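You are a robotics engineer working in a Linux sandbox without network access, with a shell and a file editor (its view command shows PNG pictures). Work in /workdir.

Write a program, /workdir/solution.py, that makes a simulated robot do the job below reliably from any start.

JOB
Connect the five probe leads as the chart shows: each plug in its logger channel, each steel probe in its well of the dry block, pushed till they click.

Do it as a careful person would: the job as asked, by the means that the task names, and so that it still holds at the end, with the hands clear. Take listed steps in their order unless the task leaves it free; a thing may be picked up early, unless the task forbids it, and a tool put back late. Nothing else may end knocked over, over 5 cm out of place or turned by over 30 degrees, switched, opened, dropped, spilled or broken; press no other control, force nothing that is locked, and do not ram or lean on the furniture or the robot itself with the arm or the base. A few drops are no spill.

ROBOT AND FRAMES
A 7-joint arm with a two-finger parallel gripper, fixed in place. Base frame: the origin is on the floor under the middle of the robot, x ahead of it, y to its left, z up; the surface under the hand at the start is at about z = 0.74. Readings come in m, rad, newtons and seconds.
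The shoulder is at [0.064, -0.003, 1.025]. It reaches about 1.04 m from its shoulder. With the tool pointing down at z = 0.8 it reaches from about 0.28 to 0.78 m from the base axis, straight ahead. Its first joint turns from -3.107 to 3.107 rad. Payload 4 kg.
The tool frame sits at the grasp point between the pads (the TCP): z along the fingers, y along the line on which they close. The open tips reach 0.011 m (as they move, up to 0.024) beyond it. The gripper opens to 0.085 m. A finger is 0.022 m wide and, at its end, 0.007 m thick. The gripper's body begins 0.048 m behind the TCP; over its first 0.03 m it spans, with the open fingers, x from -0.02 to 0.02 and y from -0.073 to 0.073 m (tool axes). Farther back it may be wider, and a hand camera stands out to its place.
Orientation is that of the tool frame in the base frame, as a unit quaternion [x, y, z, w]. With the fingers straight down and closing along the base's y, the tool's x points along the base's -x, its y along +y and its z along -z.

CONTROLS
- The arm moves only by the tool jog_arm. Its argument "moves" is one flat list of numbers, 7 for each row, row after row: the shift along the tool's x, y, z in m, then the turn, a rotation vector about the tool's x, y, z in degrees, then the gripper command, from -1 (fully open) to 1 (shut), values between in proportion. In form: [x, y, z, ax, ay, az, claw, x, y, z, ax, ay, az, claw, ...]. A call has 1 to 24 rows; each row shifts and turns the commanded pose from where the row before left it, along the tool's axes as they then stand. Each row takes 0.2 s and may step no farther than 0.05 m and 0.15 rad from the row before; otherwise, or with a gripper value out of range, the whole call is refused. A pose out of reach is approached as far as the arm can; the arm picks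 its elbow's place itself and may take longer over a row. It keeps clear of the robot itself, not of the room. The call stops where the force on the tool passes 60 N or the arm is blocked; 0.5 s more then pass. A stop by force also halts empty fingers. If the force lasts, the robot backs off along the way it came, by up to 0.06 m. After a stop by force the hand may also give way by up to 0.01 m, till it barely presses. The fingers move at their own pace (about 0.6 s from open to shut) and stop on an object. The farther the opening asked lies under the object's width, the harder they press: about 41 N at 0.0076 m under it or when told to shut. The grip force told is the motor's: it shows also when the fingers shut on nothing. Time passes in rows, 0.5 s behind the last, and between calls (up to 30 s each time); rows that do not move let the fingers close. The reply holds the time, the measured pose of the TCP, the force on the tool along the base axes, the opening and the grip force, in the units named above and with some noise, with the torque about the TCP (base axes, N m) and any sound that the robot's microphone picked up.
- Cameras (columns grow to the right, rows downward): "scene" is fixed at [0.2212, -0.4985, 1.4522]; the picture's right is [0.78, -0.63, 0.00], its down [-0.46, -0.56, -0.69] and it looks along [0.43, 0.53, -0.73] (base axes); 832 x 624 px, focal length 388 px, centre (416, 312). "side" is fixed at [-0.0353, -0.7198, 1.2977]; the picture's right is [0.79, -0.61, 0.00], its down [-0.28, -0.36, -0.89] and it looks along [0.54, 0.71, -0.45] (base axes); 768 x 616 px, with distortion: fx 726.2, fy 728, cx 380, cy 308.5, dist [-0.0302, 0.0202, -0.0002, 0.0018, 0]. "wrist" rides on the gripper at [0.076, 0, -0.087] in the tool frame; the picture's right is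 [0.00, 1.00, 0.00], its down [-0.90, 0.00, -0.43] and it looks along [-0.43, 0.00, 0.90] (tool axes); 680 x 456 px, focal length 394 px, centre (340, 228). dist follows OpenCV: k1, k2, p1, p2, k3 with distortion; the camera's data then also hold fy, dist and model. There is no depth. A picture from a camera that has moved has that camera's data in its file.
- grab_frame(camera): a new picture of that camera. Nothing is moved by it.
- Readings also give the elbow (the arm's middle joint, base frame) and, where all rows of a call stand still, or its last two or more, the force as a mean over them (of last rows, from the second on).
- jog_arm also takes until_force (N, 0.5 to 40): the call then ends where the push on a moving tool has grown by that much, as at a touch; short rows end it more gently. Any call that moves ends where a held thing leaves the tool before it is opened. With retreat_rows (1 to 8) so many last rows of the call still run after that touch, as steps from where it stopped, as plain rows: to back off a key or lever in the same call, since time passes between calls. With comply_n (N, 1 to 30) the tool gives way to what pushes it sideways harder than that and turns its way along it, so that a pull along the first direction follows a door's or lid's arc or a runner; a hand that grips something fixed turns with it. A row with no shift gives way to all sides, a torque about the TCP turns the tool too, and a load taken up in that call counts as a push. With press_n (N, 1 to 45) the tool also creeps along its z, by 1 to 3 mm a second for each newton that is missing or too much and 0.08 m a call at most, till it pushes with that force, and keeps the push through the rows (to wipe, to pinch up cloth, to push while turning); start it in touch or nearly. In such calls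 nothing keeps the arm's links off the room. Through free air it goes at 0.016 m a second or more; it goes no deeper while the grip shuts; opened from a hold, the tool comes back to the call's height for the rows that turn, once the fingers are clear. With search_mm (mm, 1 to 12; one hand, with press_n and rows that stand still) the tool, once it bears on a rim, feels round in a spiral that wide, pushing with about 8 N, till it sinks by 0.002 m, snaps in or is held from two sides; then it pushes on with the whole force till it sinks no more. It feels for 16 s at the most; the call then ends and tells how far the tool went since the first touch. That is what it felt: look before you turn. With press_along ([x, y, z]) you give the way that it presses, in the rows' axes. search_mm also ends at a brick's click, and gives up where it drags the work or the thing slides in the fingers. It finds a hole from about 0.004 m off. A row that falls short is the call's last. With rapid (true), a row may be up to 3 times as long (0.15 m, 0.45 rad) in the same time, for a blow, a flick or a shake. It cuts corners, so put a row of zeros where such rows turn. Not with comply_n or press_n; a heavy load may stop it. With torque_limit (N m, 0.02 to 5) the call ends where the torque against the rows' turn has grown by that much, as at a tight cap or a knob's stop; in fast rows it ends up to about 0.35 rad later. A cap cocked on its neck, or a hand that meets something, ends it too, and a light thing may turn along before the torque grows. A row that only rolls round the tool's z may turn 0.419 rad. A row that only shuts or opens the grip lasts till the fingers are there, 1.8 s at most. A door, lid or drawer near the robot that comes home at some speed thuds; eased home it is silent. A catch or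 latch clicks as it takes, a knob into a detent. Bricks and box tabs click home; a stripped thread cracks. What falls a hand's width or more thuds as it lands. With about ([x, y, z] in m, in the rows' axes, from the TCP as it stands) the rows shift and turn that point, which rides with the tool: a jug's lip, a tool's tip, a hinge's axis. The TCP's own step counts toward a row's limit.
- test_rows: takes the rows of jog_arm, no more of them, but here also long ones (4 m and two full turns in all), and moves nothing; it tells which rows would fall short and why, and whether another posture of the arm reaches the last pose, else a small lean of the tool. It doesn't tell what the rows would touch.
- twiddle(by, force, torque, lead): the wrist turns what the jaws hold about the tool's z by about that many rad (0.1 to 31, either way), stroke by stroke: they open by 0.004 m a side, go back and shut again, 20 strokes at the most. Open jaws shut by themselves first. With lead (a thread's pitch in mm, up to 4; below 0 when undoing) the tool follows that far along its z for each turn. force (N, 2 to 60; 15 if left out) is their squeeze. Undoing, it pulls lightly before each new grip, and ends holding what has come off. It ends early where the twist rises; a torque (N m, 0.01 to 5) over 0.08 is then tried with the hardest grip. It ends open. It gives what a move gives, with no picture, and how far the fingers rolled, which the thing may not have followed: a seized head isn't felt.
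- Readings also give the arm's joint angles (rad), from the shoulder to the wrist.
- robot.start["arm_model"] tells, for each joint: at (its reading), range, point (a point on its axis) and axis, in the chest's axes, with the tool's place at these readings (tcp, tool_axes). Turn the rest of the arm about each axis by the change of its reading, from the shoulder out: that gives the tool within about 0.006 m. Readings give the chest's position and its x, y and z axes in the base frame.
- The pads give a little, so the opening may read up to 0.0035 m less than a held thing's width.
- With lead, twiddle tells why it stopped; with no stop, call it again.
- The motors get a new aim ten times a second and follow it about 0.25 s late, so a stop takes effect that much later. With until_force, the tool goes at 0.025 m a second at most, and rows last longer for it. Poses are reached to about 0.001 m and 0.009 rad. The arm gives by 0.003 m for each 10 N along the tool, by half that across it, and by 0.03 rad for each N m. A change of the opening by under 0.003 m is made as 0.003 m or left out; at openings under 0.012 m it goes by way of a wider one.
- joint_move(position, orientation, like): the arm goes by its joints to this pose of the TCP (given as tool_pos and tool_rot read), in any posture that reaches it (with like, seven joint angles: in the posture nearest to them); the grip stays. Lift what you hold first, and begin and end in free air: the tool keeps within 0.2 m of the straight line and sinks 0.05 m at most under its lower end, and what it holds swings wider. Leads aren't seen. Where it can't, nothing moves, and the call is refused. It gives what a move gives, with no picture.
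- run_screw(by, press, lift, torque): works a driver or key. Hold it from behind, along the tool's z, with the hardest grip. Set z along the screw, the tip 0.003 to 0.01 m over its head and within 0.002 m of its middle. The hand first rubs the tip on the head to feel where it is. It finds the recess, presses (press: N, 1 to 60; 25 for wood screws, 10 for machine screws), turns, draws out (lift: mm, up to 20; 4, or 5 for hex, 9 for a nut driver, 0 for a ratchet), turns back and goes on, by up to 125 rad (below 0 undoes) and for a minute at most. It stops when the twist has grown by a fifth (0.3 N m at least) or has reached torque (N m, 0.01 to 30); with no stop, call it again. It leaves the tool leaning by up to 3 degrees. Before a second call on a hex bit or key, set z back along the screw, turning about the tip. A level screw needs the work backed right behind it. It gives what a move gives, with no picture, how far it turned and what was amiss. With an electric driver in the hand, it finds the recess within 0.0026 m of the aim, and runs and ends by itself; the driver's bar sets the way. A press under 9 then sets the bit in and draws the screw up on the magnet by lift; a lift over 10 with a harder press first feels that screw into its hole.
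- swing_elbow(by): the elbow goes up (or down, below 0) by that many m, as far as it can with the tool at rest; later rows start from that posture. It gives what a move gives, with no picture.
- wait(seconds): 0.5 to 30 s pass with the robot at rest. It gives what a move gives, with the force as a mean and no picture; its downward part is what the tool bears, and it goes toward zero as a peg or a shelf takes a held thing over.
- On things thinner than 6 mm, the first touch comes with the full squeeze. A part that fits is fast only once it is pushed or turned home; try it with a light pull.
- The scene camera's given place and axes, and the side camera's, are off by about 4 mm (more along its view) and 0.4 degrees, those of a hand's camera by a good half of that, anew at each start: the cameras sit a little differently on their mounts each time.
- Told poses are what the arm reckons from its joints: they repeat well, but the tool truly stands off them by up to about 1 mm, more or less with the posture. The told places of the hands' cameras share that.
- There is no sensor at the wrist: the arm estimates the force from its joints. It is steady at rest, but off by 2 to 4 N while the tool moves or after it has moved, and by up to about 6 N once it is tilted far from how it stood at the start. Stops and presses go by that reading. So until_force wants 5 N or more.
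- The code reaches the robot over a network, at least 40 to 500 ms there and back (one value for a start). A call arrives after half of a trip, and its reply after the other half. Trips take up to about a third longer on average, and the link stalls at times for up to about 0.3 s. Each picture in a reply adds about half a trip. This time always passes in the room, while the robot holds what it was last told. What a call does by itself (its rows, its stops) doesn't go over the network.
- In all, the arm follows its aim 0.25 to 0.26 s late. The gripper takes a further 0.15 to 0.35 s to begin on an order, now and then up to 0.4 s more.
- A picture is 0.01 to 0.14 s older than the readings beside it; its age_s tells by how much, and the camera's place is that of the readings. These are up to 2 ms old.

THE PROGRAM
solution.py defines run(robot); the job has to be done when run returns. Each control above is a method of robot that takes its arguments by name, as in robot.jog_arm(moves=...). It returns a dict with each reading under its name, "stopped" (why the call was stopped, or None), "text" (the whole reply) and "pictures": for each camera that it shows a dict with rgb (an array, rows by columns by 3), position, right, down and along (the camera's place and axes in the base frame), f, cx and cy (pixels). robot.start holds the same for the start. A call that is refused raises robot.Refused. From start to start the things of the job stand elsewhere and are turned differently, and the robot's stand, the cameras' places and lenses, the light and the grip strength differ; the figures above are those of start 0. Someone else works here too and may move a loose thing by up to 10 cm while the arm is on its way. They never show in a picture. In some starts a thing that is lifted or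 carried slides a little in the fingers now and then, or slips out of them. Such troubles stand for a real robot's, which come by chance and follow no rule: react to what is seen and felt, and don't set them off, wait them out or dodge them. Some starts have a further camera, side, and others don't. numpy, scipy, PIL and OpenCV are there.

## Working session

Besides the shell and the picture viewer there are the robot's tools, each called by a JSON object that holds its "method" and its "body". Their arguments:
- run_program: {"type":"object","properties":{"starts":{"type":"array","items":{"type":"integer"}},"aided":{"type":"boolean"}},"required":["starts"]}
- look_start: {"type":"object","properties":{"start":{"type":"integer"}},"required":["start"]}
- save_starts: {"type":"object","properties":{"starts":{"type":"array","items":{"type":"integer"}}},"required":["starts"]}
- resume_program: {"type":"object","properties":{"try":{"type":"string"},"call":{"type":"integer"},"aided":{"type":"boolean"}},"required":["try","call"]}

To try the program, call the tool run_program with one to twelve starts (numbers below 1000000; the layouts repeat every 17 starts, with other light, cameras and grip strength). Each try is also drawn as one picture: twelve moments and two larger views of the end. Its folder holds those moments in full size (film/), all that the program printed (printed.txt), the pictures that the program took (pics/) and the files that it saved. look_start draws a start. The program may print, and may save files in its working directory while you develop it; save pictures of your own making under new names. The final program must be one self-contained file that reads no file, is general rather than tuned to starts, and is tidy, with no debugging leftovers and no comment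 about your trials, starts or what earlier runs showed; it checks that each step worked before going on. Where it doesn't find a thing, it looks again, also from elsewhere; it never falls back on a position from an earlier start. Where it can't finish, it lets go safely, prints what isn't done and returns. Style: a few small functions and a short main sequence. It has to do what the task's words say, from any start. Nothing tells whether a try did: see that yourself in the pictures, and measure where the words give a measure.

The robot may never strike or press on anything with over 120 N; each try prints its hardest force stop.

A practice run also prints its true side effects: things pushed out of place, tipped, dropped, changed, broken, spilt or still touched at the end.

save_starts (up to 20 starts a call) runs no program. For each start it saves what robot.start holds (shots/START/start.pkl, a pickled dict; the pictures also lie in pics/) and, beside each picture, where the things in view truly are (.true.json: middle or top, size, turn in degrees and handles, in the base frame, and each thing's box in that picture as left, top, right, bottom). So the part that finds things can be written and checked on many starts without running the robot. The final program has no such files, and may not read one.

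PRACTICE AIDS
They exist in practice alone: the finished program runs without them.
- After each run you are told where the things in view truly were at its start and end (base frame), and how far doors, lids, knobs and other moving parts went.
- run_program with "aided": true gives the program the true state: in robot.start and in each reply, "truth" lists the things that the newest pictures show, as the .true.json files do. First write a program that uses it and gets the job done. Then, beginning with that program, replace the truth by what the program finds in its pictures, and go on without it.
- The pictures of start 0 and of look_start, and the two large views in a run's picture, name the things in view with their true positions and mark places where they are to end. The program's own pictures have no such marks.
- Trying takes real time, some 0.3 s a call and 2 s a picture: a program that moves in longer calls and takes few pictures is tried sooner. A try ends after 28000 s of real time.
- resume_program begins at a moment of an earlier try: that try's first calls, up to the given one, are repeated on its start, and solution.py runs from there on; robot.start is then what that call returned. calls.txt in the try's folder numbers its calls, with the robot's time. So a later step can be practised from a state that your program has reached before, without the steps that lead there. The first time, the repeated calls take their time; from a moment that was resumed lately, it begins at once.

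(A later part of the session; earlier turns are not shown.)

View /workdir/v/sc0.png

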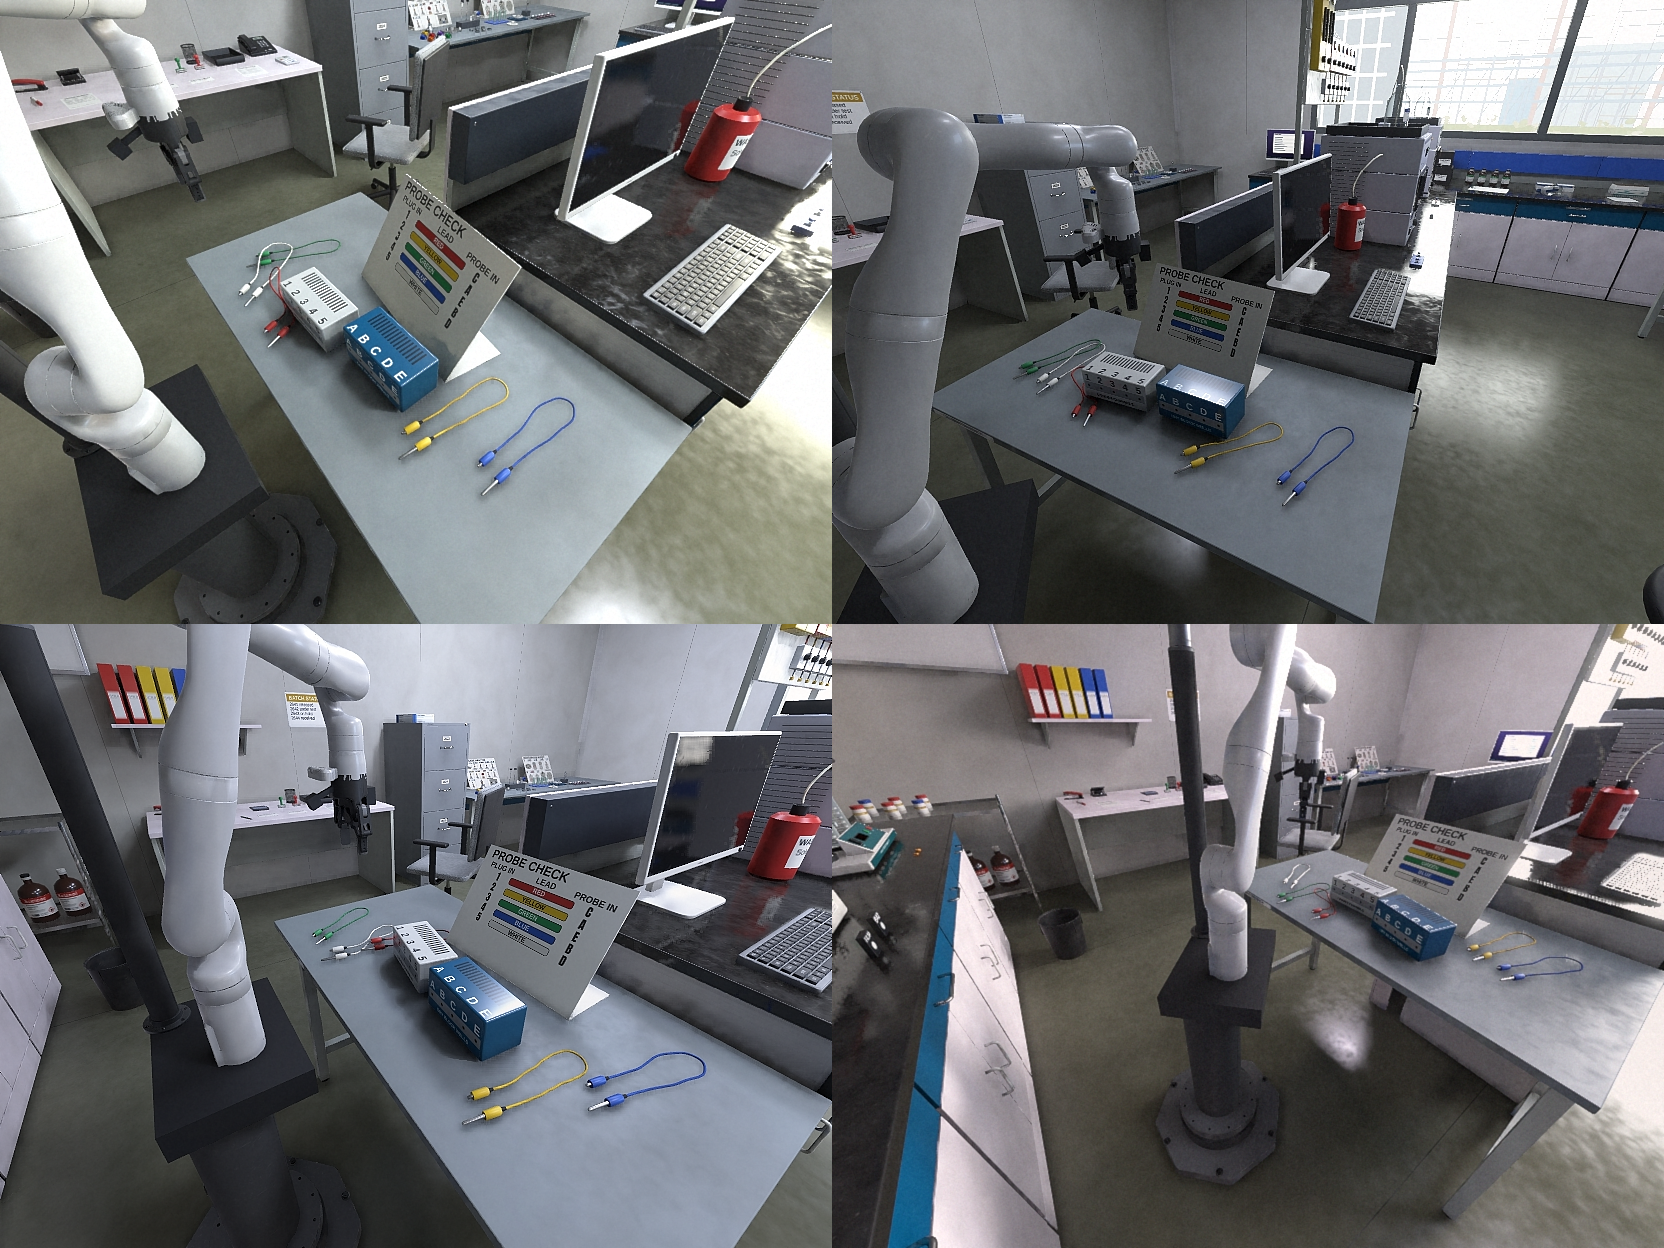

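View /workdir/v/sc1.png

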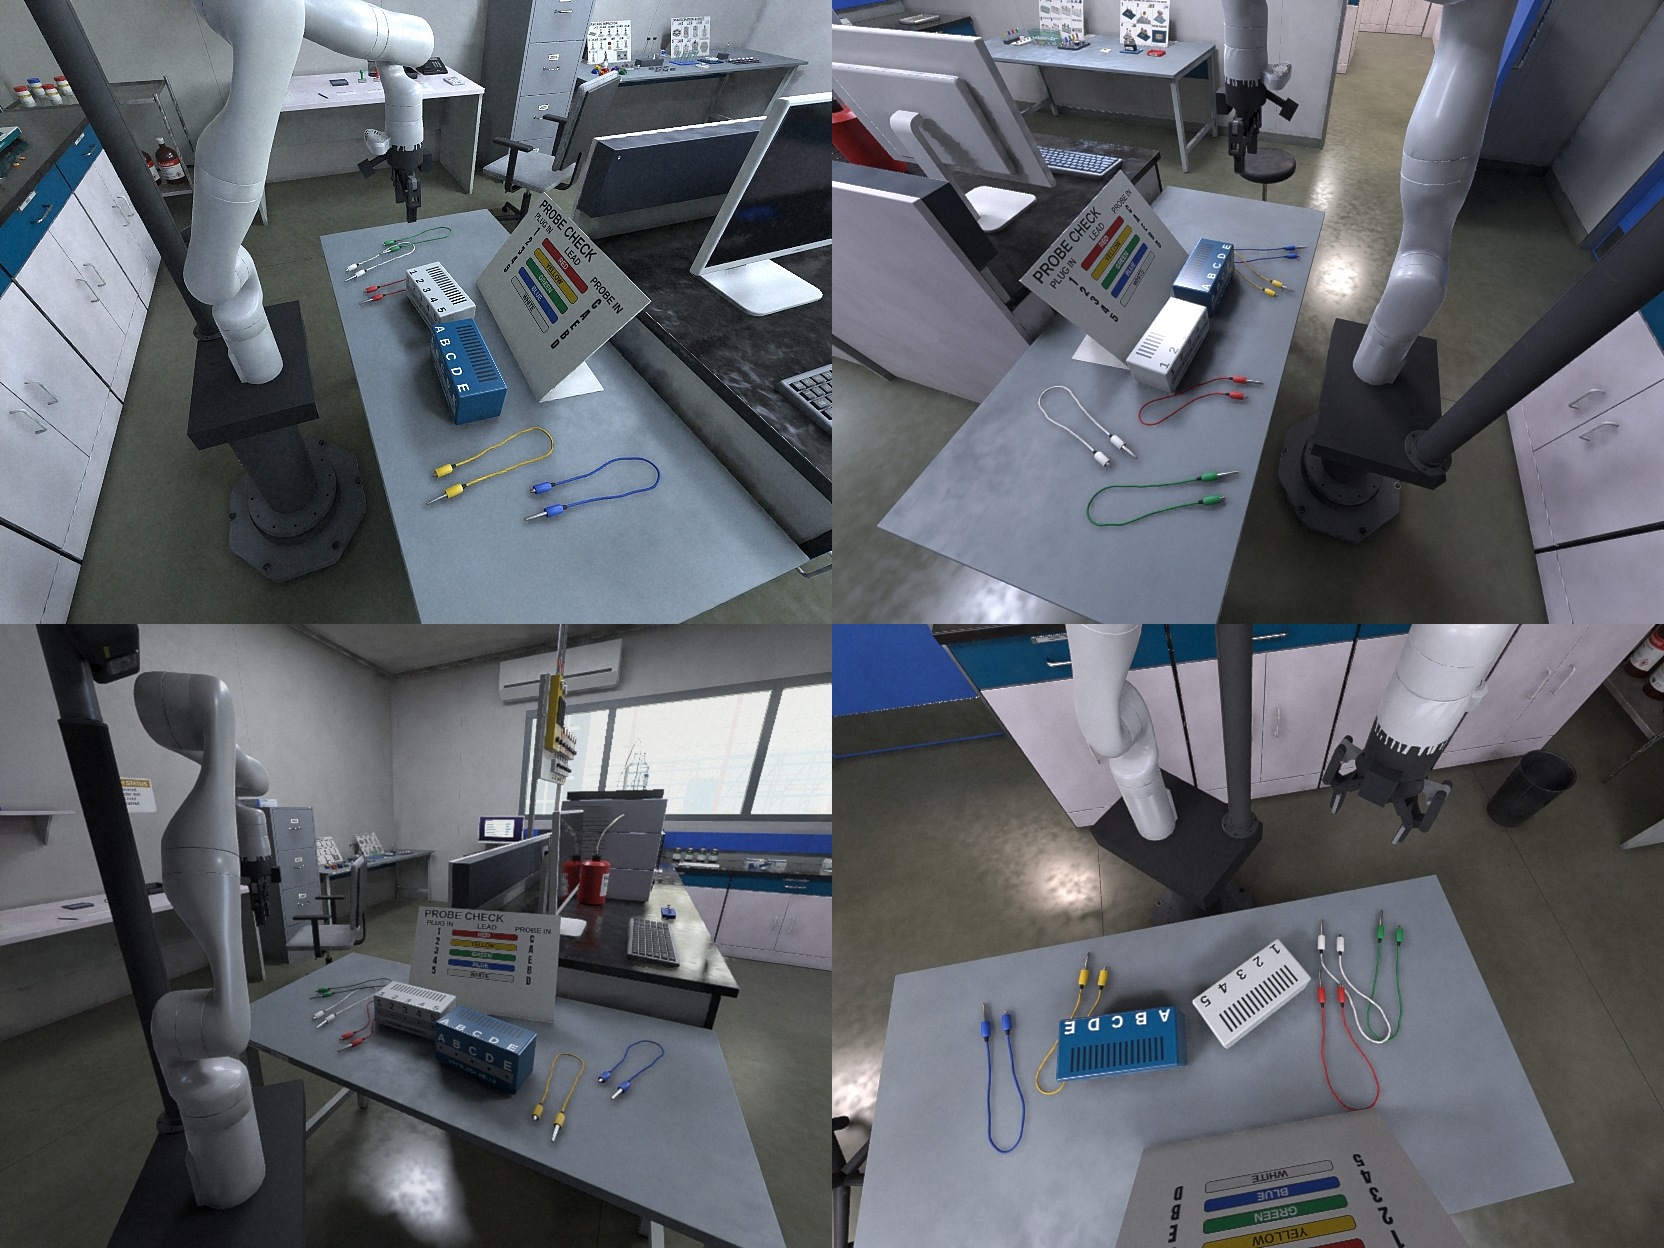

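View /workdir/v/sc2.png

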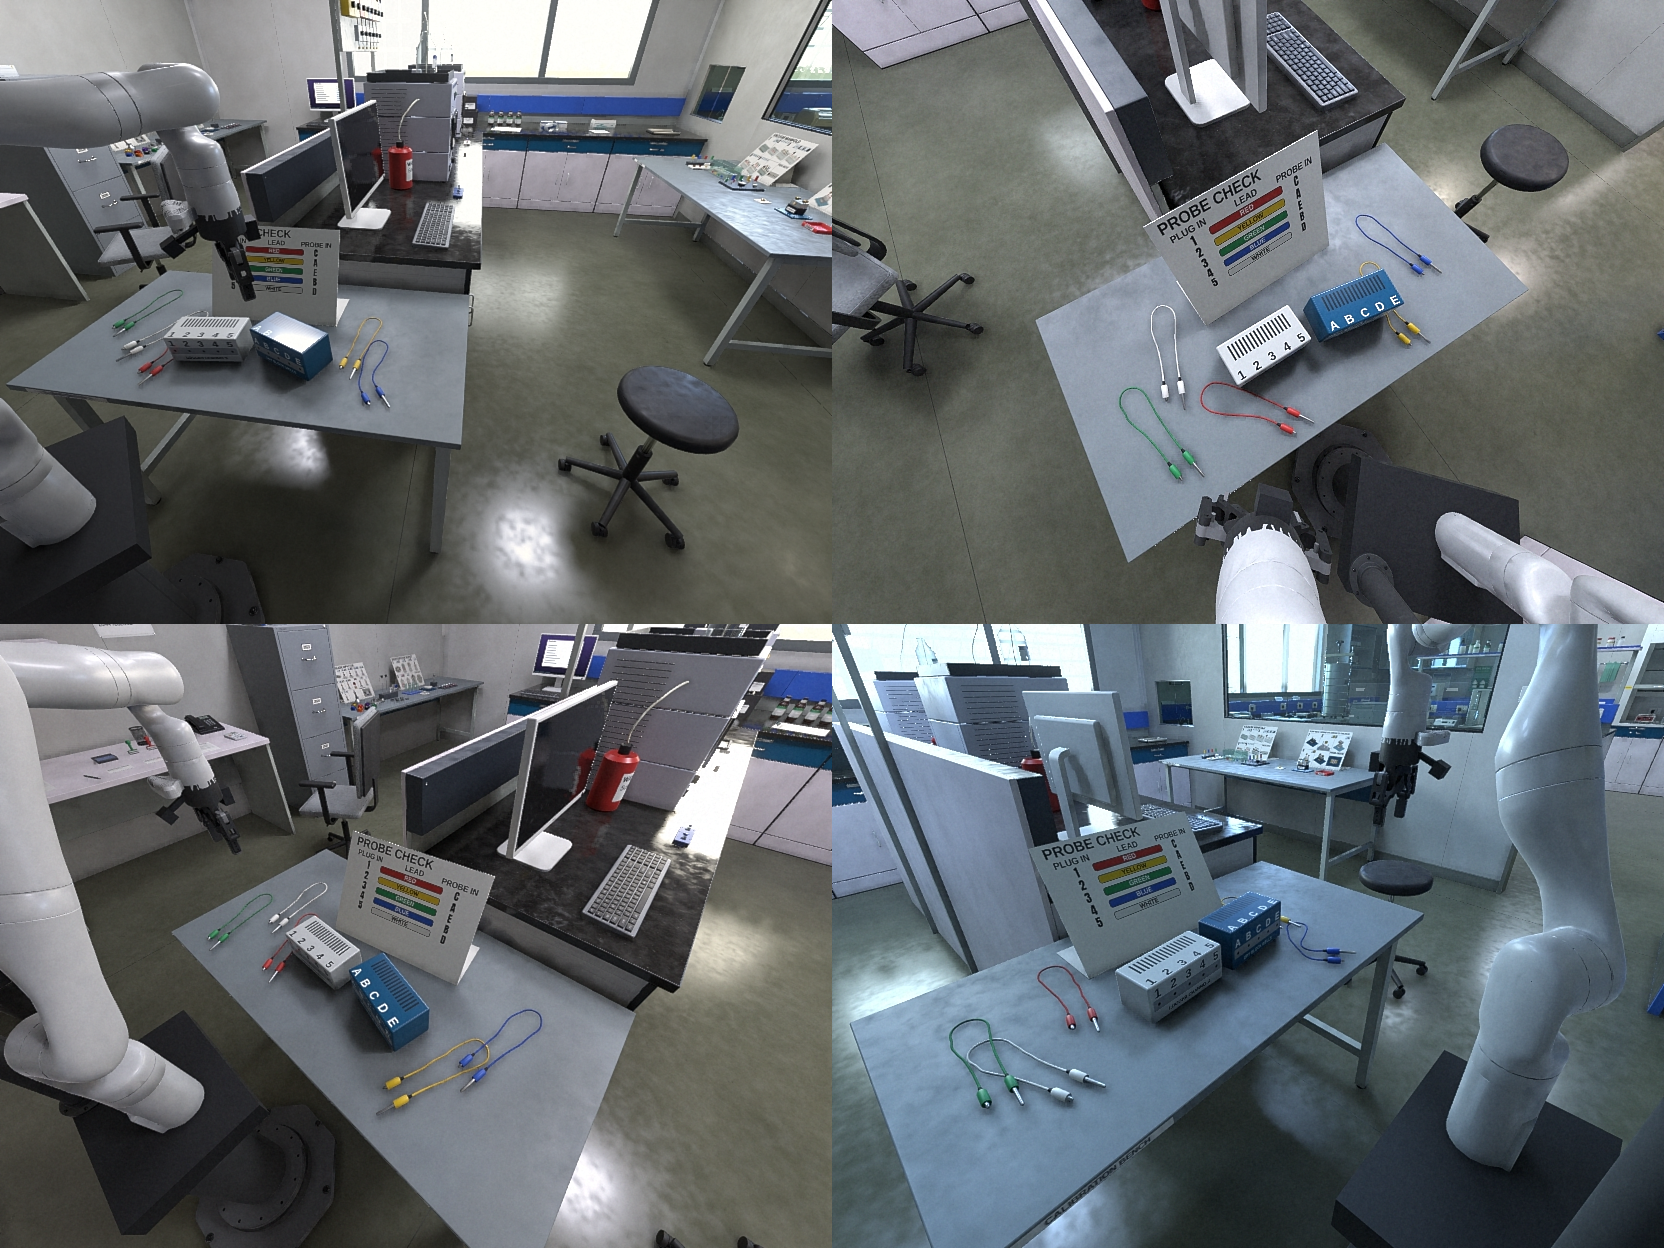

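View /workdir/v/sc3.png

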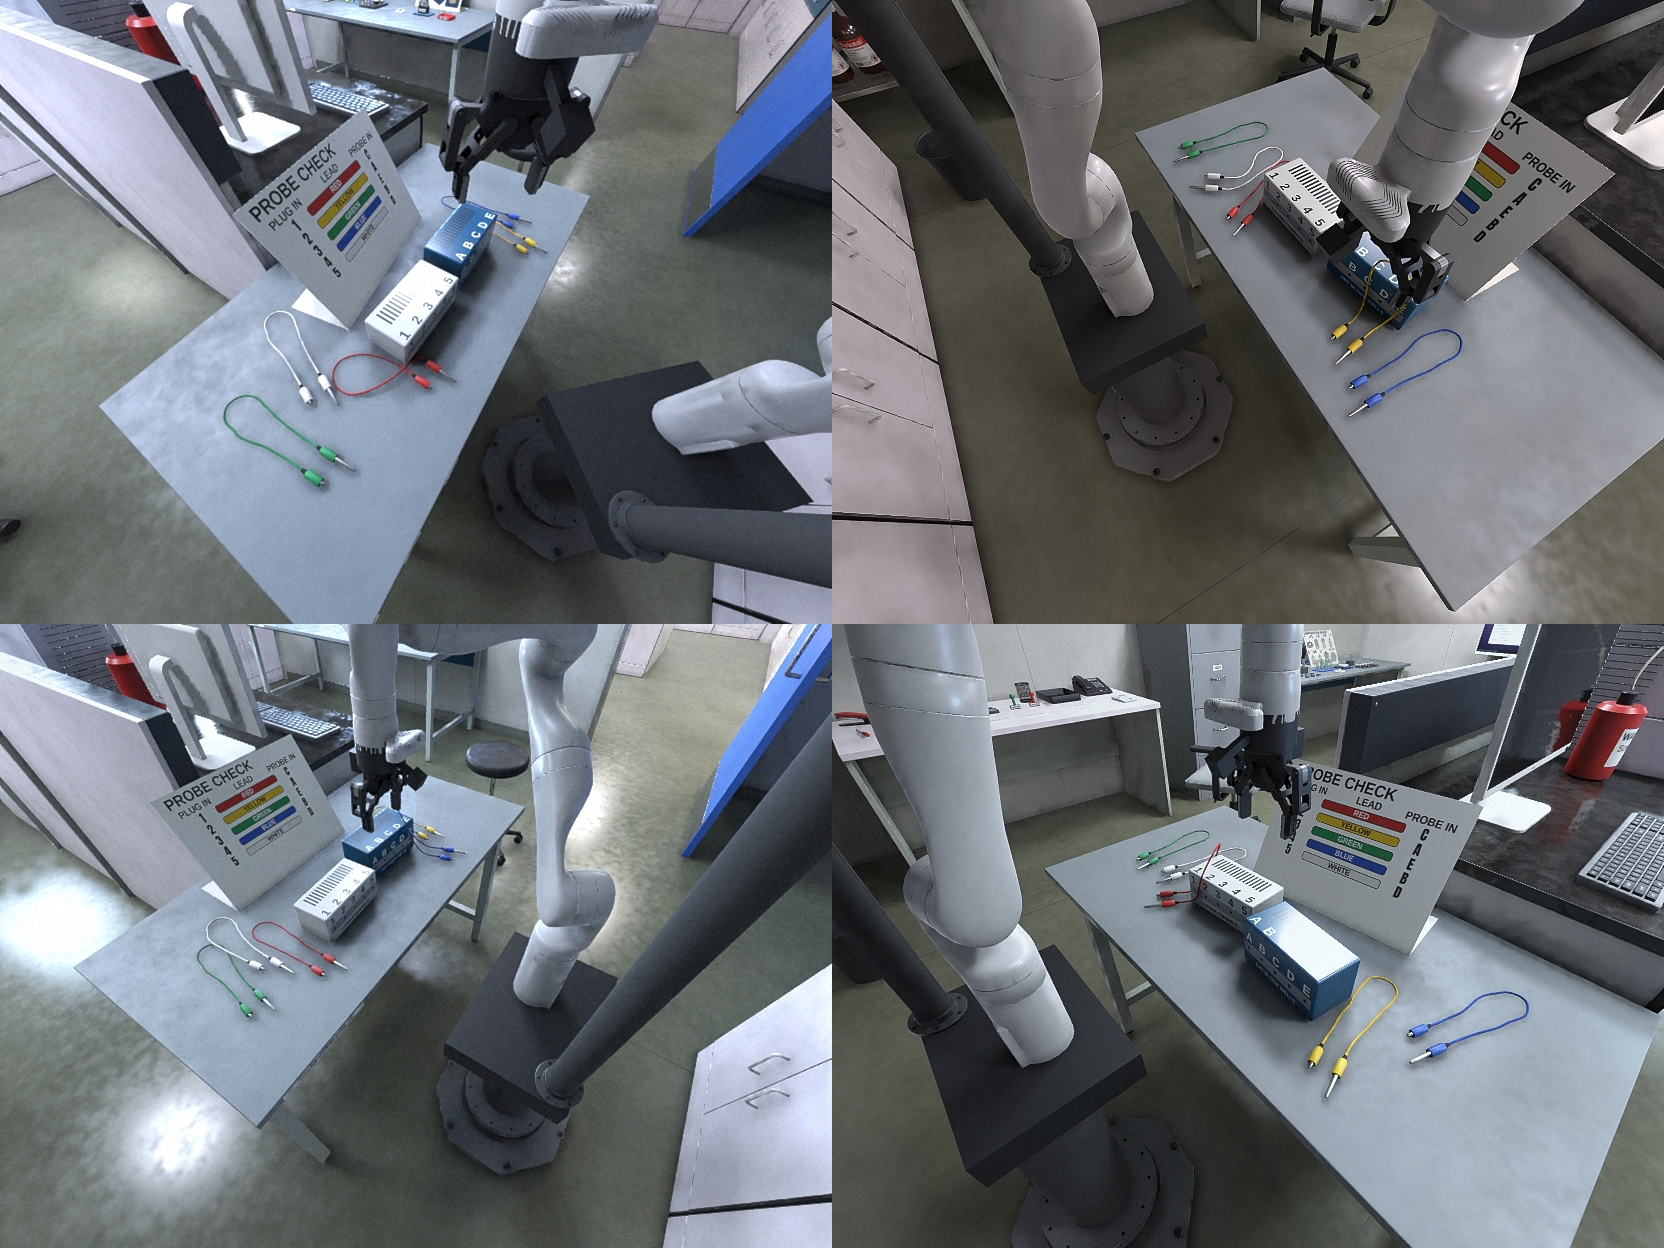

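View /workdir/v/wr1.png

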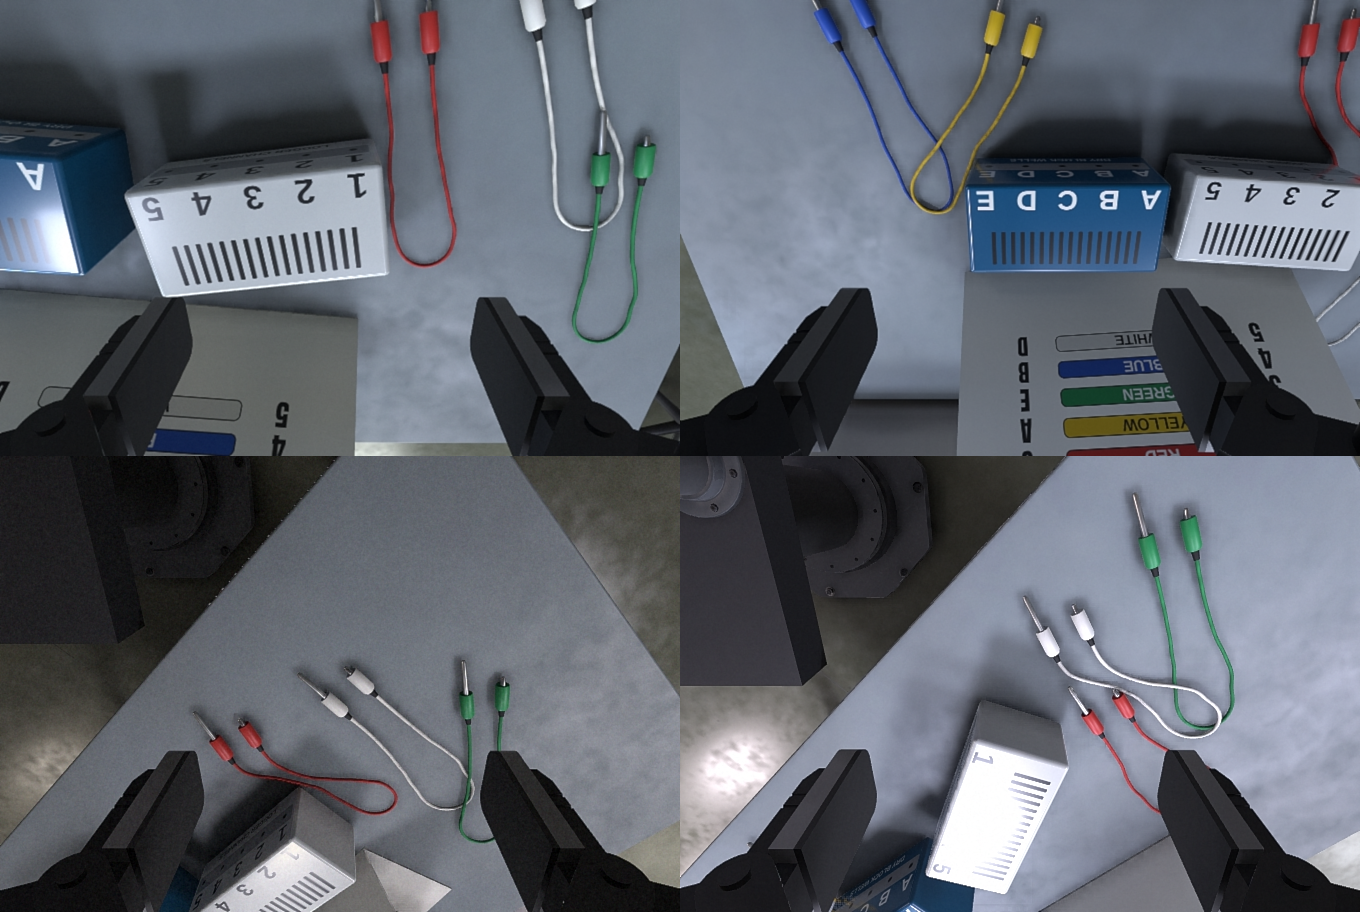

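```bash
cd /workdir; cat > solution.py <<'E'
import numpy as np, pickle
from scipy.spatial.transform import Rotation as Rot

def pose(r): return np.array(r['tool_pos']), Rot.from_quat(r['tool_rot']).as_matrix()
def frame(yaw, tilt):
    # yaw: direction the camera looks forward; tilt: z leaning forward
    f=np.array([np.cos(yaw),np.sin(yaw),0]); d=np.array([0,0,-1.])
    z=np.cos(tilt)*d+np.sin(tilt)*f; y=np.cross([0,0,1],f)
    return np.column_stack([np.cross(y,z),y,z])
class A:
    def __init__(s,robot): s.r=robot; s.last=robot.start; s.n=0
    def go(s,p,R,g=-1,**k):
        p0,R0=pose(s.last); p=np.array(p,float)
        rv=Rot.from_matrix(R0.T@R).as_rotvec()
        n=int(max(1,np.ceil(np.linalg.norm(p-p0)/0.04),np.ceil(np.linalg.norm(rv)/0.13)))
        rows=[];Rc=R0
        for i in range(n):
            rows.append(list(Rc.T@(p-p0)/n)+list(np.degrees(rv/n))+[g]); Rc=Rc@Rot.from_rotvec(rv/n).as_matrix()
        for i in range(0,n,24):
            s.last=s.r.jog_arm(moves=[float(x) for r in rows[i:i+24] for x in r],**k)
        p1,R1=pose(s.last)
        print('go err',np.round((p1-p)*1000,2),np.round(np.degrees(Rot.from_matrix(R1@R.T).as_rotvec()),2),s.last['stopped'],s.last['wrist_force'],s.last['joint angles'],list(s.last.get('pictures',{})))
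    def snap(s,cam='wrist'):
        r=s.r.grab_frame(camera=cam); print(r['text']); return r
def run(robot):
    a=A(robot)
    print(robot.start['truth'])
    yaw=np.radians(1)
    a.go([0.36,0.155,0.95],frame(yaw,0)); print(a.last['text']); print(a.last.keys()); a.snap()
    a.go([0.36,0.155,0.86],frame(yaw,np.radians(20))); a.snap()
    a.go([0.36,0.12,0.83],frame(yaw,np.radians(30))); a.snap()
    a.go([0.36,0.12,0.83],frame(yaw,np.radians(30)),g=0.5); a.snap()
    a.go([0.34,-0.06,0.86],frame(yaw,np.radians(20))); a.snap()
    a.go([0.35,-0.06,0.81],frame(yaw,np.radians(30))); a.snap();a.snap('side');a.snap('scene')
    a.go([0.33,-0.06,0.9],frame(yaw,np.radians(0)));
    a.go([0.44,-0.235,0.87],frame(yaw,np.radians(0))); a.snap()
    a.go([0.44,-0.235,0.78],frame(yaw,np.radians(0))); r=a.snap()
    print(r['truth'])
E
```

```text
(no output)
```

{"method": "run_program", "body": {"starts": [0], "aided": true}}

```text
start 0: the program ran to its end; ended at 21 s after 19 calls; force stops 1, the hardest at 64 N; side effects: tp block is still touched; picture: runs/002_start0/film.png
truly, at the start (base frame, m): red lead middle [0.407, 0.29, 0.761]; red plug middle [0.341, 0.211, 0.747], turned -68.0 degrees; red probe middle [0.342, 0.169, 0.747], turned -68.0 degrees; yellow lead middle [0.568, -0.25, 0.743]; yellow plug middle [0.442, -0.216, 0.747], turned -96.0 degrees; yellow probe middle [0.422, -0.254, 0.747], turned -96.0 degrees; green lead middle [0.565, 0.433, 0.743]; green plug middle [0.448, 0.491, 0.747], turned -107.0 degrees; green probe middle [0.422, 0.457, 0.747], turned -107.0 degrees; blue lead middle [0.64, -0.376, 0.743]; blue plug middle [0.511, -0.353, 0.747], turned -91.0 degrees; blue probe middle [0.495, -0.393, 0.747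], turned -91.0 degrees; white lead middle [0.452, 0.444, 0.748]; white plug middle [0.343, 0.381, 0.747], turned -58.0 degrees; white probe middle [0.351, 0.339, 0.747], turned -58.0 degrees; probe logger middle [0.453, 0.155, 0.783], turned -89.0 degrees
truly, at the end (base frame, m): red lead middle [0.407, 0.29, 0.761]; red plug middle [0.341, 0.211, 0.747], turned -68.0 degrees; red probe middle [0.342, 0.169, 0.747], turned -68.0 degrees; yellow lead middle [0.568, -0.25, 0.743]; yellow plug middle [0.442, -0.216, 0.747], turned -96.0 degrees; yellow probe middle [0.422, -0.254, 0.747], turned -96.0 degrees; green lead middle [0.565, 0.433, 0.743]; green plug middle [0.448, 0.491, 0.747], turned -107.0 degrees; green probe middle [0.422, 0.457, 0.747], turned -107.0 degrees; blue lead middle [0.64, -0.376, 0.743]; blue plug middle [0.511, -0.353, 0.747], turned -91.0 degrees; blue probe middle [0.495, -0.393, 0.747], turned -91.0 degrees; white lead middle [0.452, 0.444, 0.748]; white plug middle [0.343, 0.381, 0.747], turned -58.0 degrees; white probe middle [0.351, 0.339, 0.747], turned -58.0 degrees; dry block middle [0.493, -0.077, 0.791], turned -89.0 degrees
-1.349, 1.777, 1.141, 1.236, 2.815] []
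taken
[{'name': 'red lead', 'centre': [0.407, 0.29, 0.761], 'corners': [[0.437, 0.373, 0.778], [0.42, 0.381, 0.755], [0.377, 0.183, 0.747], [0.381, 0.185, 0.747]], 'top_z': 0.791}, {'name': 'red plug', 'centre': [0.341, 0.211, 0.747], 'size': [0.014, 0.014, 0.05], 'yaw': -68.0, 'tilt': 90, 'foot_top_z': [0.74, 0.754]}, {'name': 'red probe', 'centre': [0.342, 0.169, 0.747], 'size': [0.014, 0.014, 0.08], 'yaw': -68.0, 'tilt': 90, 'foot_top_z': [0.74, 0.755]}, {'name': 'yellow lead', 'centre': [0.568, -0.25, 0.743], 'corners': [[0.658, -0.239, 0.742], [0.464, -0.219, 0.747], [0.46, -0.259, 0.747], [0.649, -0.283, 0.742]], 'top_z': 0.747}, {'name': 'yellow plug', 'centre': [0.442, -0.216, 0.747], 'size': [0.014, 0.014, 0.05], 'yaw': -96.0, 'tilt': 90, 'foot_top_z': [0.74, 0.755]}, {'name': 'yellow probe', 'centre': [0.422, -0.254, 0.747], 'size': [0.014, 0.014, 0.08], 'yaw': -96.0, 'tilt': 90, 'foot_top_z': [0.74, 0.755]}, {'name': 'green lead', 'centre': [0.565, 0.433, 0.743], 'corners': [[0.654, 0.421, 0.742], [0.47, 0.484, 0.747], [0.458, 0.446, 0.747], [0.638, 0.386, 0.742]], 'top_z': 0.747}, {'name': 'green plug', 'centre': [0.448, 0.491, 0.747], 'size': [0.014, 0.014, 0.05], 'yaw': -107.0, 'tilt': 90, 'foot_top_z': [0.74, 0.755]}, {'name': 'green probe', 'centre': [0.422, 0.457, 0.747], 'size': [0.014, 0.014, 0.08], 'yaw': -107.0, 'tilt': 90, 'foot_top_z': [0.74, 0.755]}, {'name': 'blue lead', 'centre': [0.64, -0.376, 0.743], 'corners': [[0.73, -0.361, 0.742], [0.534, -0.354, 0.747], [0.533, -0.394, 0.747], [0.73, -0.393, 0.742]], 'top_z': 0.747}, {'name': 'blue plug', 'centre': [0.511, -0.353, 0.747], 'size': [0.014, 0.014, 0.05], 'yaw': -91.0, 'tilt': 90, 'foot_top_z': [0.74, 0.755]}, {'name': 'blue probe', 'centre': [0.495, -0.393, 0.747], 'size': [0.014, 0.014, 0.08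], 'yaw': -91.0, 'tilt': 90, 'foot_top_z': [0.74, 0.755]}, {'name': 'white lead', 'centre': [0.452, 0.444, 0.748], 'corners': [[0.528, 0.474, 0.746], [0.493, 0.517, 0.75], [0.363, 0.393, 0.747], [0.384, 0.359, 0.747]], 'top_z': 0.757}, {'name': 'white plug', 'centre': [0.343, 0.381, 0.747], 'size': [0.014, 0.014, 0.05], 'yaw': -58.0, 'tilt': 90, 'foot_top_z': [0.74, 0.755]}, {'name': 'white probe', 'centre': [0.351, 0.339, 0.747], 'size': [0.014, 0.014, 0.08], 'yaw': -58.0, 'tilt': 90, 'foot_top_z': [0.74, 0.755]}, {'name': 'dry block', 'centre': [0.493, -0.077, 0.791], 'size': [0.2, 0.1, 0.102], 'yaw': -89.0, 'tilt': 0, 'foot_top_z': [0.74, 0.842]}]
```

```bash
cd /workdir; ls runs/002_start0 runs/002_start0/pics; grep -v "^\[{" runs/002_start0/printed.txt | cut -c1-400; cat runs/002_start0/calls.txt | cut -c1-150 | head; cat > mont.py <<'E'
import sys,cv2,numpy as np
def mont(fs,out,cols=2,scale=1):
    ims=[cv2.imread(f) if isinstance(f,str) else f for f in fs]
    h=max(i.shape[0] for i in ims);w=max(i.shape[1] for i in ims)
    ims=[cv2.copyMakeBorder(i,0,h-i.shape[0],0,w-i.shape[1],0) for i in ims]
    while len(ims)%cols: ims.append(ims[0]*0)
    m=np.vstack([np.hstack(ims[i:i+cols]) for i in range(0,len(ims),cols)])
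    if scale!=1: m=cv2.resize(m,None,fx=scale,fy=scale,interpolation=cv2.INTER_AREA if scale<1 else cv2.INTER_CUBIC)
    cv2.imwrite(out,m)
if __name__=='__main__': mont(sys.argv[4:],sys.argv[1],int(sys.argv[2]),float(sys.argv[3]))
E
python3 mont.py v/a.png 2 1 runs/002_start0/pics/*wrist.png
```

```text
runs/002_start0:
calls.txt
film
film.png
pics
printed.txt
solution.py

runs/002_start0/pics:
000_scene.json
000_scene.png
000_side.json
000_side.png
000_wrist.json
000_wrist.png
002_wrist.json
002_wrist.png
004_wrist.json
004_wrist.png
006_wrist.json
006_wrist.png
009_wrist.json
009_wrist.png
012_wrist.json
012_wrist.png
014_wrist.json
014_wrist.png
015_side.json
015_side.png
016_scene.json
016_scene.png
019_wrist.json
019_wrist.png
022_wrist.json
022_wrist.png
go err [-0.2 -0.1  0.3] [-0.    0.23  0.03] None [0.8, -0.2, 0.8] [0.548, 0.188, 0.089, 1.986, -0.021, 0.97, 2.712] []
time: 2.0
tool_pos: [0.3598, 0.1549, 0.9503]
tool_rot: [-0.009, 1.0, 0.0, -0.002]
wrist_force: [0.8, -0.2, 0.8]
moment: [0.23, 0.2, 0.06]
opening: 0.0853
finger_force: 0.1
joint angles: [0.548, 0.188, 0.089, 1.986, -0.021, 0.97, 2.712]
elbow: [0.13, 0.0369, 1.4379]
joints allow a turn about the tool's z of: [6.283, -0.349]
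chest position: [-0.0, -0.0, 1.0248]
chest axes: [[1.0, 0.0, 0.0], [0.0, 1.0, 0.0], [0.0, 0.0, 1.0]]
dict_keys(['stopped', 'text', 'time', 'tool_pos', 'tool_rot', 'wrist_force', 'moment', 'opening', 'finger_force', 'joint angles', 'elbow', "joints allow a turn about the tool's z of", 'chest position', 'chest axes', 'truth', 'pictures'])
taken
go err [ 0.1  0.5 -0.1] [ 0.33 -0.17 -0.24] None [-0.5, 0.9, 1.2] [1.045, 0.265, 0.463, 2.436, 0.421, 0.187, 2.138] []
taken
go err [ 0.7 21.5 18.8] [-0.27  6.34  0.25] None [0.5, 0.5, 0.6] [1.234, 0.332, 0.716, 2.529, 0.531, 0.007, 2.049] []
taken
go err [ 1.4 21.4 19.1] [-0.27  6.34  0.25] None [0.6, 0.2, 0.4] [1.234, 0.332, 0.717, 2.527, 0.531, 0.009, 2.049] []
taken
go err [ 18.8 176.6  -9.7] [-0.26 -3.43 -0.  ] None [-0.8, 1.0, 1.4] [-0.072, 0.377, -0.815, 2.529, 1.59, 0.517, 1.0] []
taken
go err [  8.7 174.9  39.7] [-0.44  6.57 -0.03] None [-0.8, -0.4, 0.7] [-0.188, 0.445, -0.981, 2.529, 1.593, 0.616, 0.993] []
taken
taken
taken
go err [-0.5  0.3  0.7] [ 0.46 -0.34  0.26] None [0.0, 0.3, 2.3] [-1.264, 0.785, -1.646, 2.22, 0.867, 1.166, 2.321] []
go err [-0.4 -1.1 -0.4] [-0.35  0.46 -0.31] None [-0.1, 0.5, 0.4] [-1.272, 1.038, -1.407, 1.738, 1.061, 1.354, 2.791] []
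taken
go err [ 3.6 -1.8 29.4] [ 3.91 -1.8   0.83] stopped in row 3: the force on the tool passed its limit at 64 N (the readings are from after the stop); the commanded pose is now the measured one [-0.9, -0.2, 1.5] [-1.3, 1.157, -1.349, 1.777, 1.141, 1.236, 2.815] []
taken
1 2.0 s jog_arm
2 2.1 s grab_frame
3 3.6 s jog_arm
4 3.7 s grab_frame
5 4.7 s jog_arm
6 4.8 s grab_frame
7 6.5 s jog_arm
8 6.6 s grab_frame
9 13.0 s jog_arm
10 13.1 s grab_frame
```

View /workdir/v/a.png

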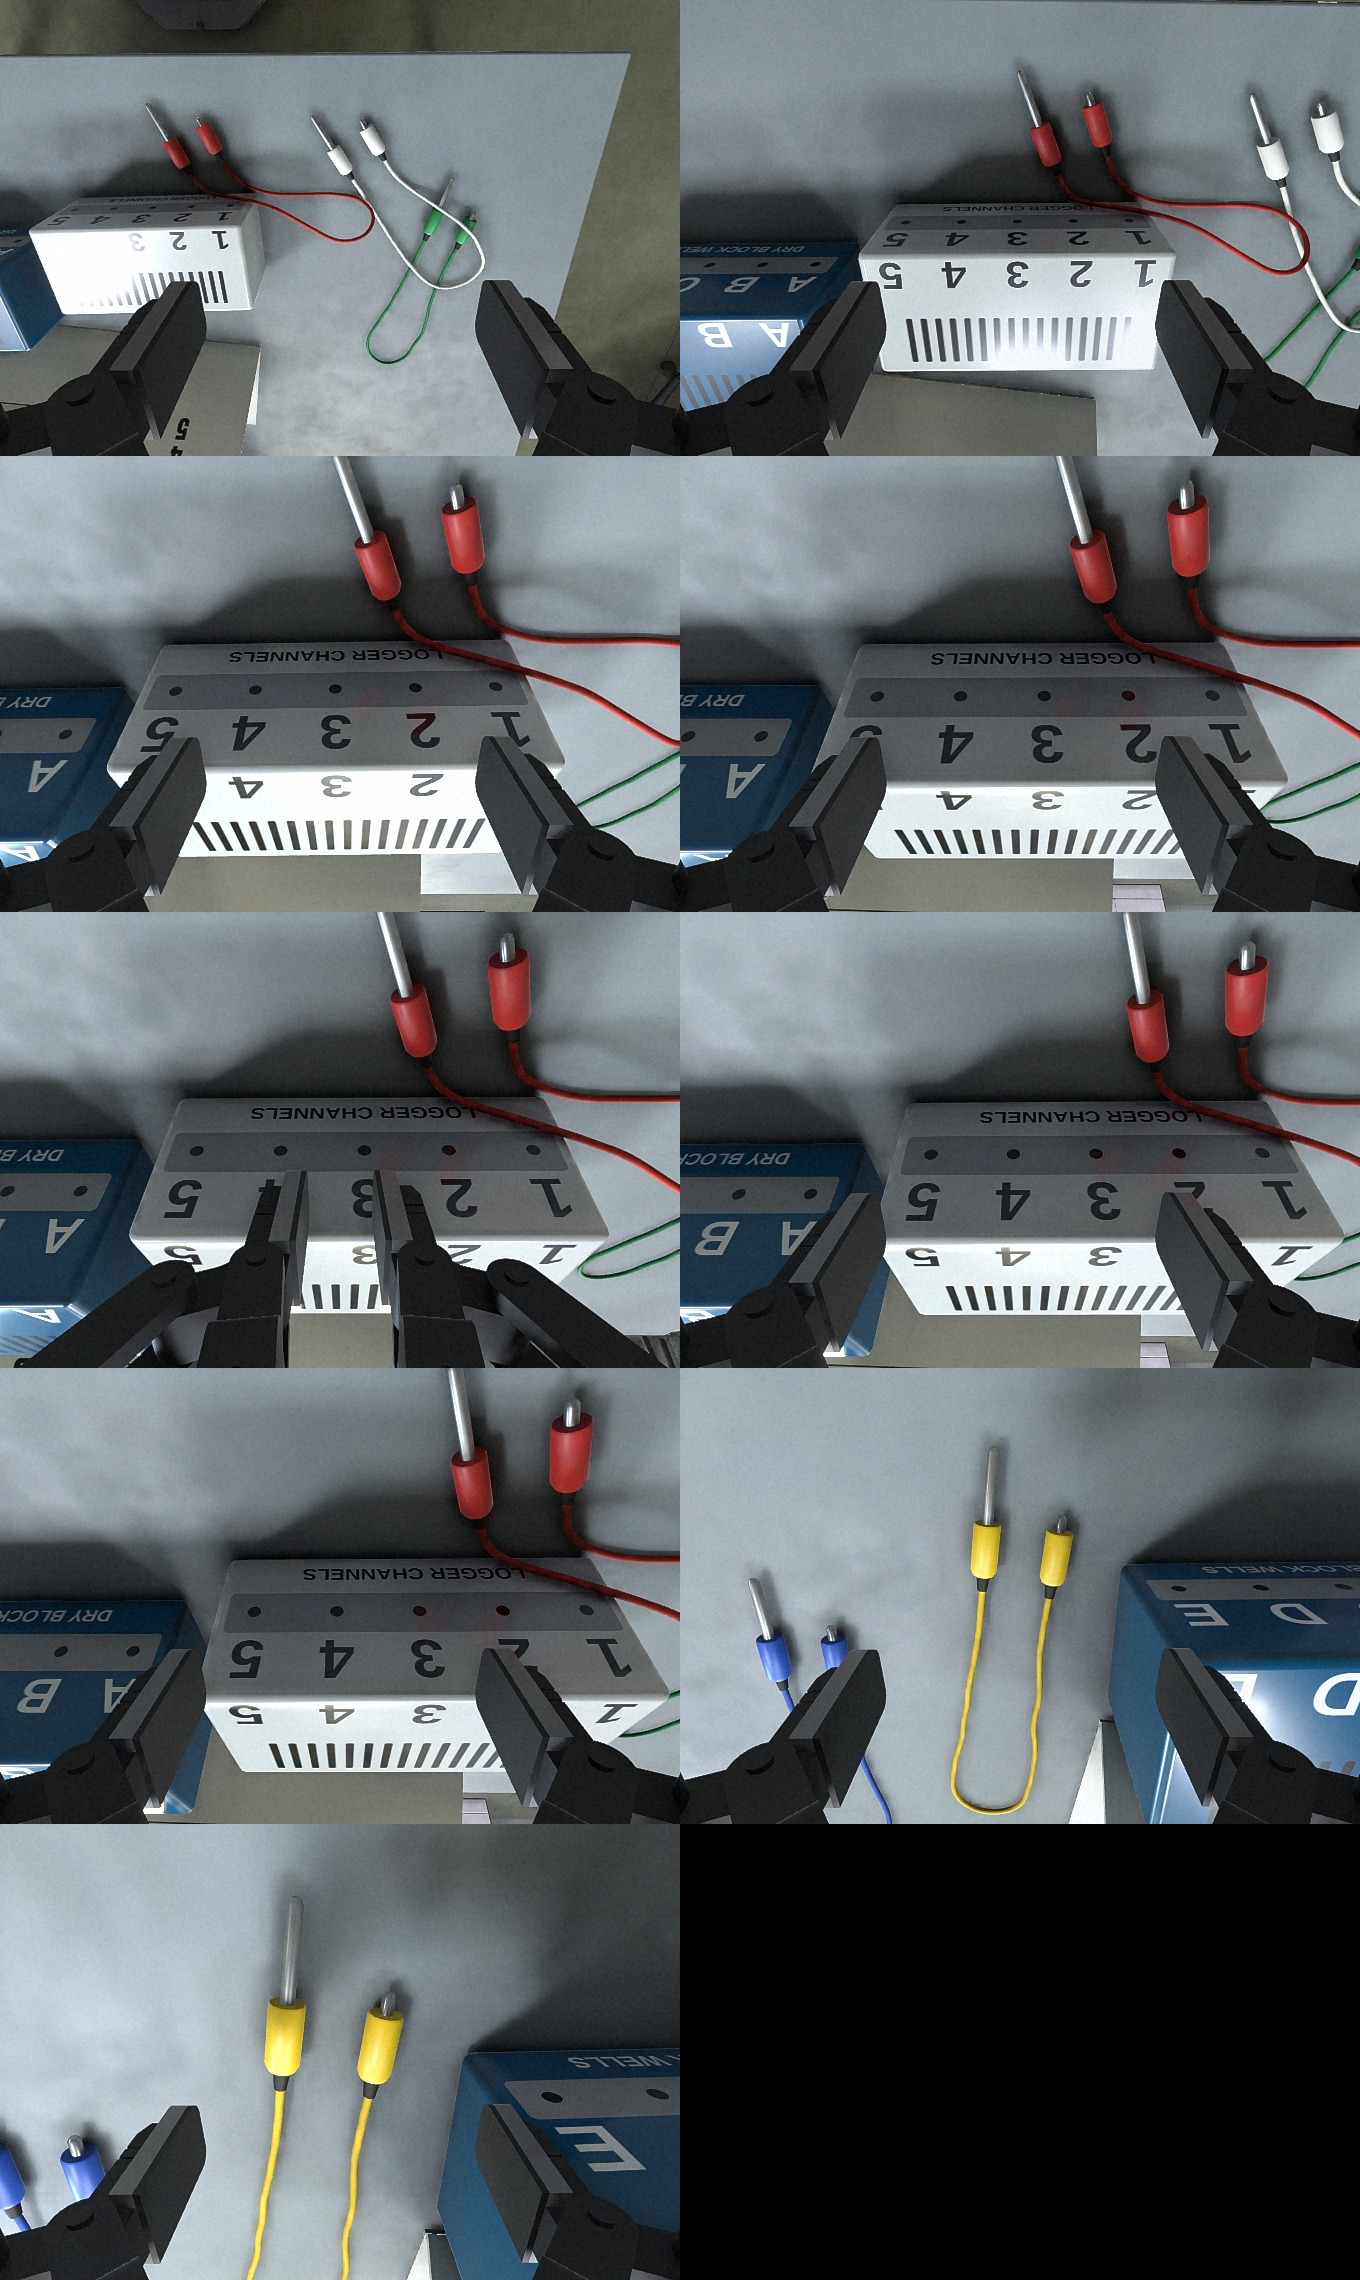

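```bash
cd /workdir; cat > geo.py <<'E'
import json,numpy as np,cv2
def load(p):
    c=json.load(open(p+'.json')); c={k:(np.array(v) if isinstance(v,list) else v) for k,v in c.items()}
    c['rgb']=cv2.imread(p+'.png')[...,::-1].copy(); return c
def Rc(c): return np.array([c['right'],c['down'],c['along']])
def proj(c,P):
    q=(np.asarray(P)-c['position'])@Rc(c).T
    return q[...,:2]/q[...,2:]*c['f']+[c['cx'],c['cy']]
def ray(c,uv):
    uv=np.asarray(uv,float); d=np.concatenate([(uv-[c['cx'],c['cy']])/c['f'],np.ones(uv.shape[:-1]+(1,))],-1)@Rc(c)
    return d/np.linalg.norm(d,axis=-1,keepdims=True)
def onz(c,uv,z):
    d=ray(c,uv); return c['position']+d*((z-c['position'][2])/d[...,2:])
def tri(cs,uvs):
    A=0;b=0
    for c,uv in zip(cs,uvs):
        d=ray(c,uv);M=np.eye(3)-np.outer(d,d);A=A+M;b=b+M@c['position']
    P=np.linalg.solve(A,b); return P,[np.round(proj(c,P)-uv,1).tolist() for c,uv in zip(cs,uvs)]
E
python3 - <<'E'
from geo import *
np.set_printoptions(precision=4,suppress=True)
D='runs/002_start0/pics/'
c2,c4,c14,c19,c22=[load(D+f'{i:03d}_wrist') for i in (2,4,14,19,22)]
for c in (c2,c4,c14,c19,c22): print(c['position'],c['along'])
h2=[(226,221),(282,221),(339,221),(396,220),(453,219)]
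h4=[(175.5,235),(255,233.5),(335.5,232),(415,231.5),(496,230.5)]
h14=[(254,243.5),(336.5,243),(419.5,242.5),(503,242),(586.5,242)]
for a,b,c in zip(h2,h4,h14): print(tri([c2,c4,c14],[a,b,c]))
# yellow probe
for n,uv in dict(tip=(313,78),front=(307,155),back=(303,208),boot=(301,222),ptip=(383,146),pf=(380,163),pb=(375,217),pboot=(368,231)).items(): print(n,onz(c19,uv,0.747))
print(tri([c19,c22],[(499,220),(552,272)]),tri([c19,c22],[(580,219),(657,269)]))
im=cv2.resize(c22['rgb'][60:300,220:440,::-1],None,fx=4,fy=4,interpolation=cv2.INTER_CUBIC)
im2=cv2.resize(c14['rgb'][20:260,400:620,::-1],None,fx=4,fy=4,interpolation=cv2.INTER_CUBIC)
cv2.imwrite('v/a.png',np.hstack([im,im2]))
E
```

```text
[0.2844 0.1541 1.0374] [ 0.4272  0.0079 -0.9041]
[0.2595 0.1538 0.9154] [ 0.7149  0.014  -0.6991]
[0.2549 0.1136 0.8994] [ 0.7531  0.0099 -0.6578]
[ 0.3644 -0.236   0.957 ] [ 0.4226 -0.0008 -0.9063]
[ 0.3654 -0.2444  0.8939] [ 0.4571  0.0678 -0.8869]
(array([0.4016, 0.0751, 0.7819]), [[0.0, 0.3], [-1.0, -0.4], [0.9, 0.0]])
(array([0.401 , 0.1144, 0.7812]), [[-0.5, 0.3], [-0.3, -0.2], [1.1, -0.2]])
(array([0.4009, 0.1545, 0.7799]), [[-1.4, 0.5], [0.4, -0.0], [1.7, -0.6]])
(array([0.3998, 0.1947, 0.7798]), [[-2.4, 1.0], [1.7, -0.6], [2.2, -0.5]])
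(array([0.3989, 0.2352, 0.7794]), [[-3.1, 1.8], [2.1, -0.8], [3.3, -1.0]])
tip [ 0.3798 -0.2508  0.747 ]
front [ 0.419  -0.2546  0.747 ]
back [ 0.45   -0.2576  0.747 ]
boot [ 0.4588 -0.259   0.747 ]
ptip [ 0.4135 -0.2138  0.747 ]
pf [ 0.4228 -0.2149  0.747 ]
pb [ 0.4549 -0.216   0.747 ]
pboot [ 0.464  -0.2196  0.747 ]
(array([ 0.4417, -0.1583,  0.7796]), [[-0.2, 0.3], [0.3, -0.3]]) (array([ 0.4403, -0.119 ,  0.7799]), [[-0.1, 0.3], [0.2, -0.2]])
```

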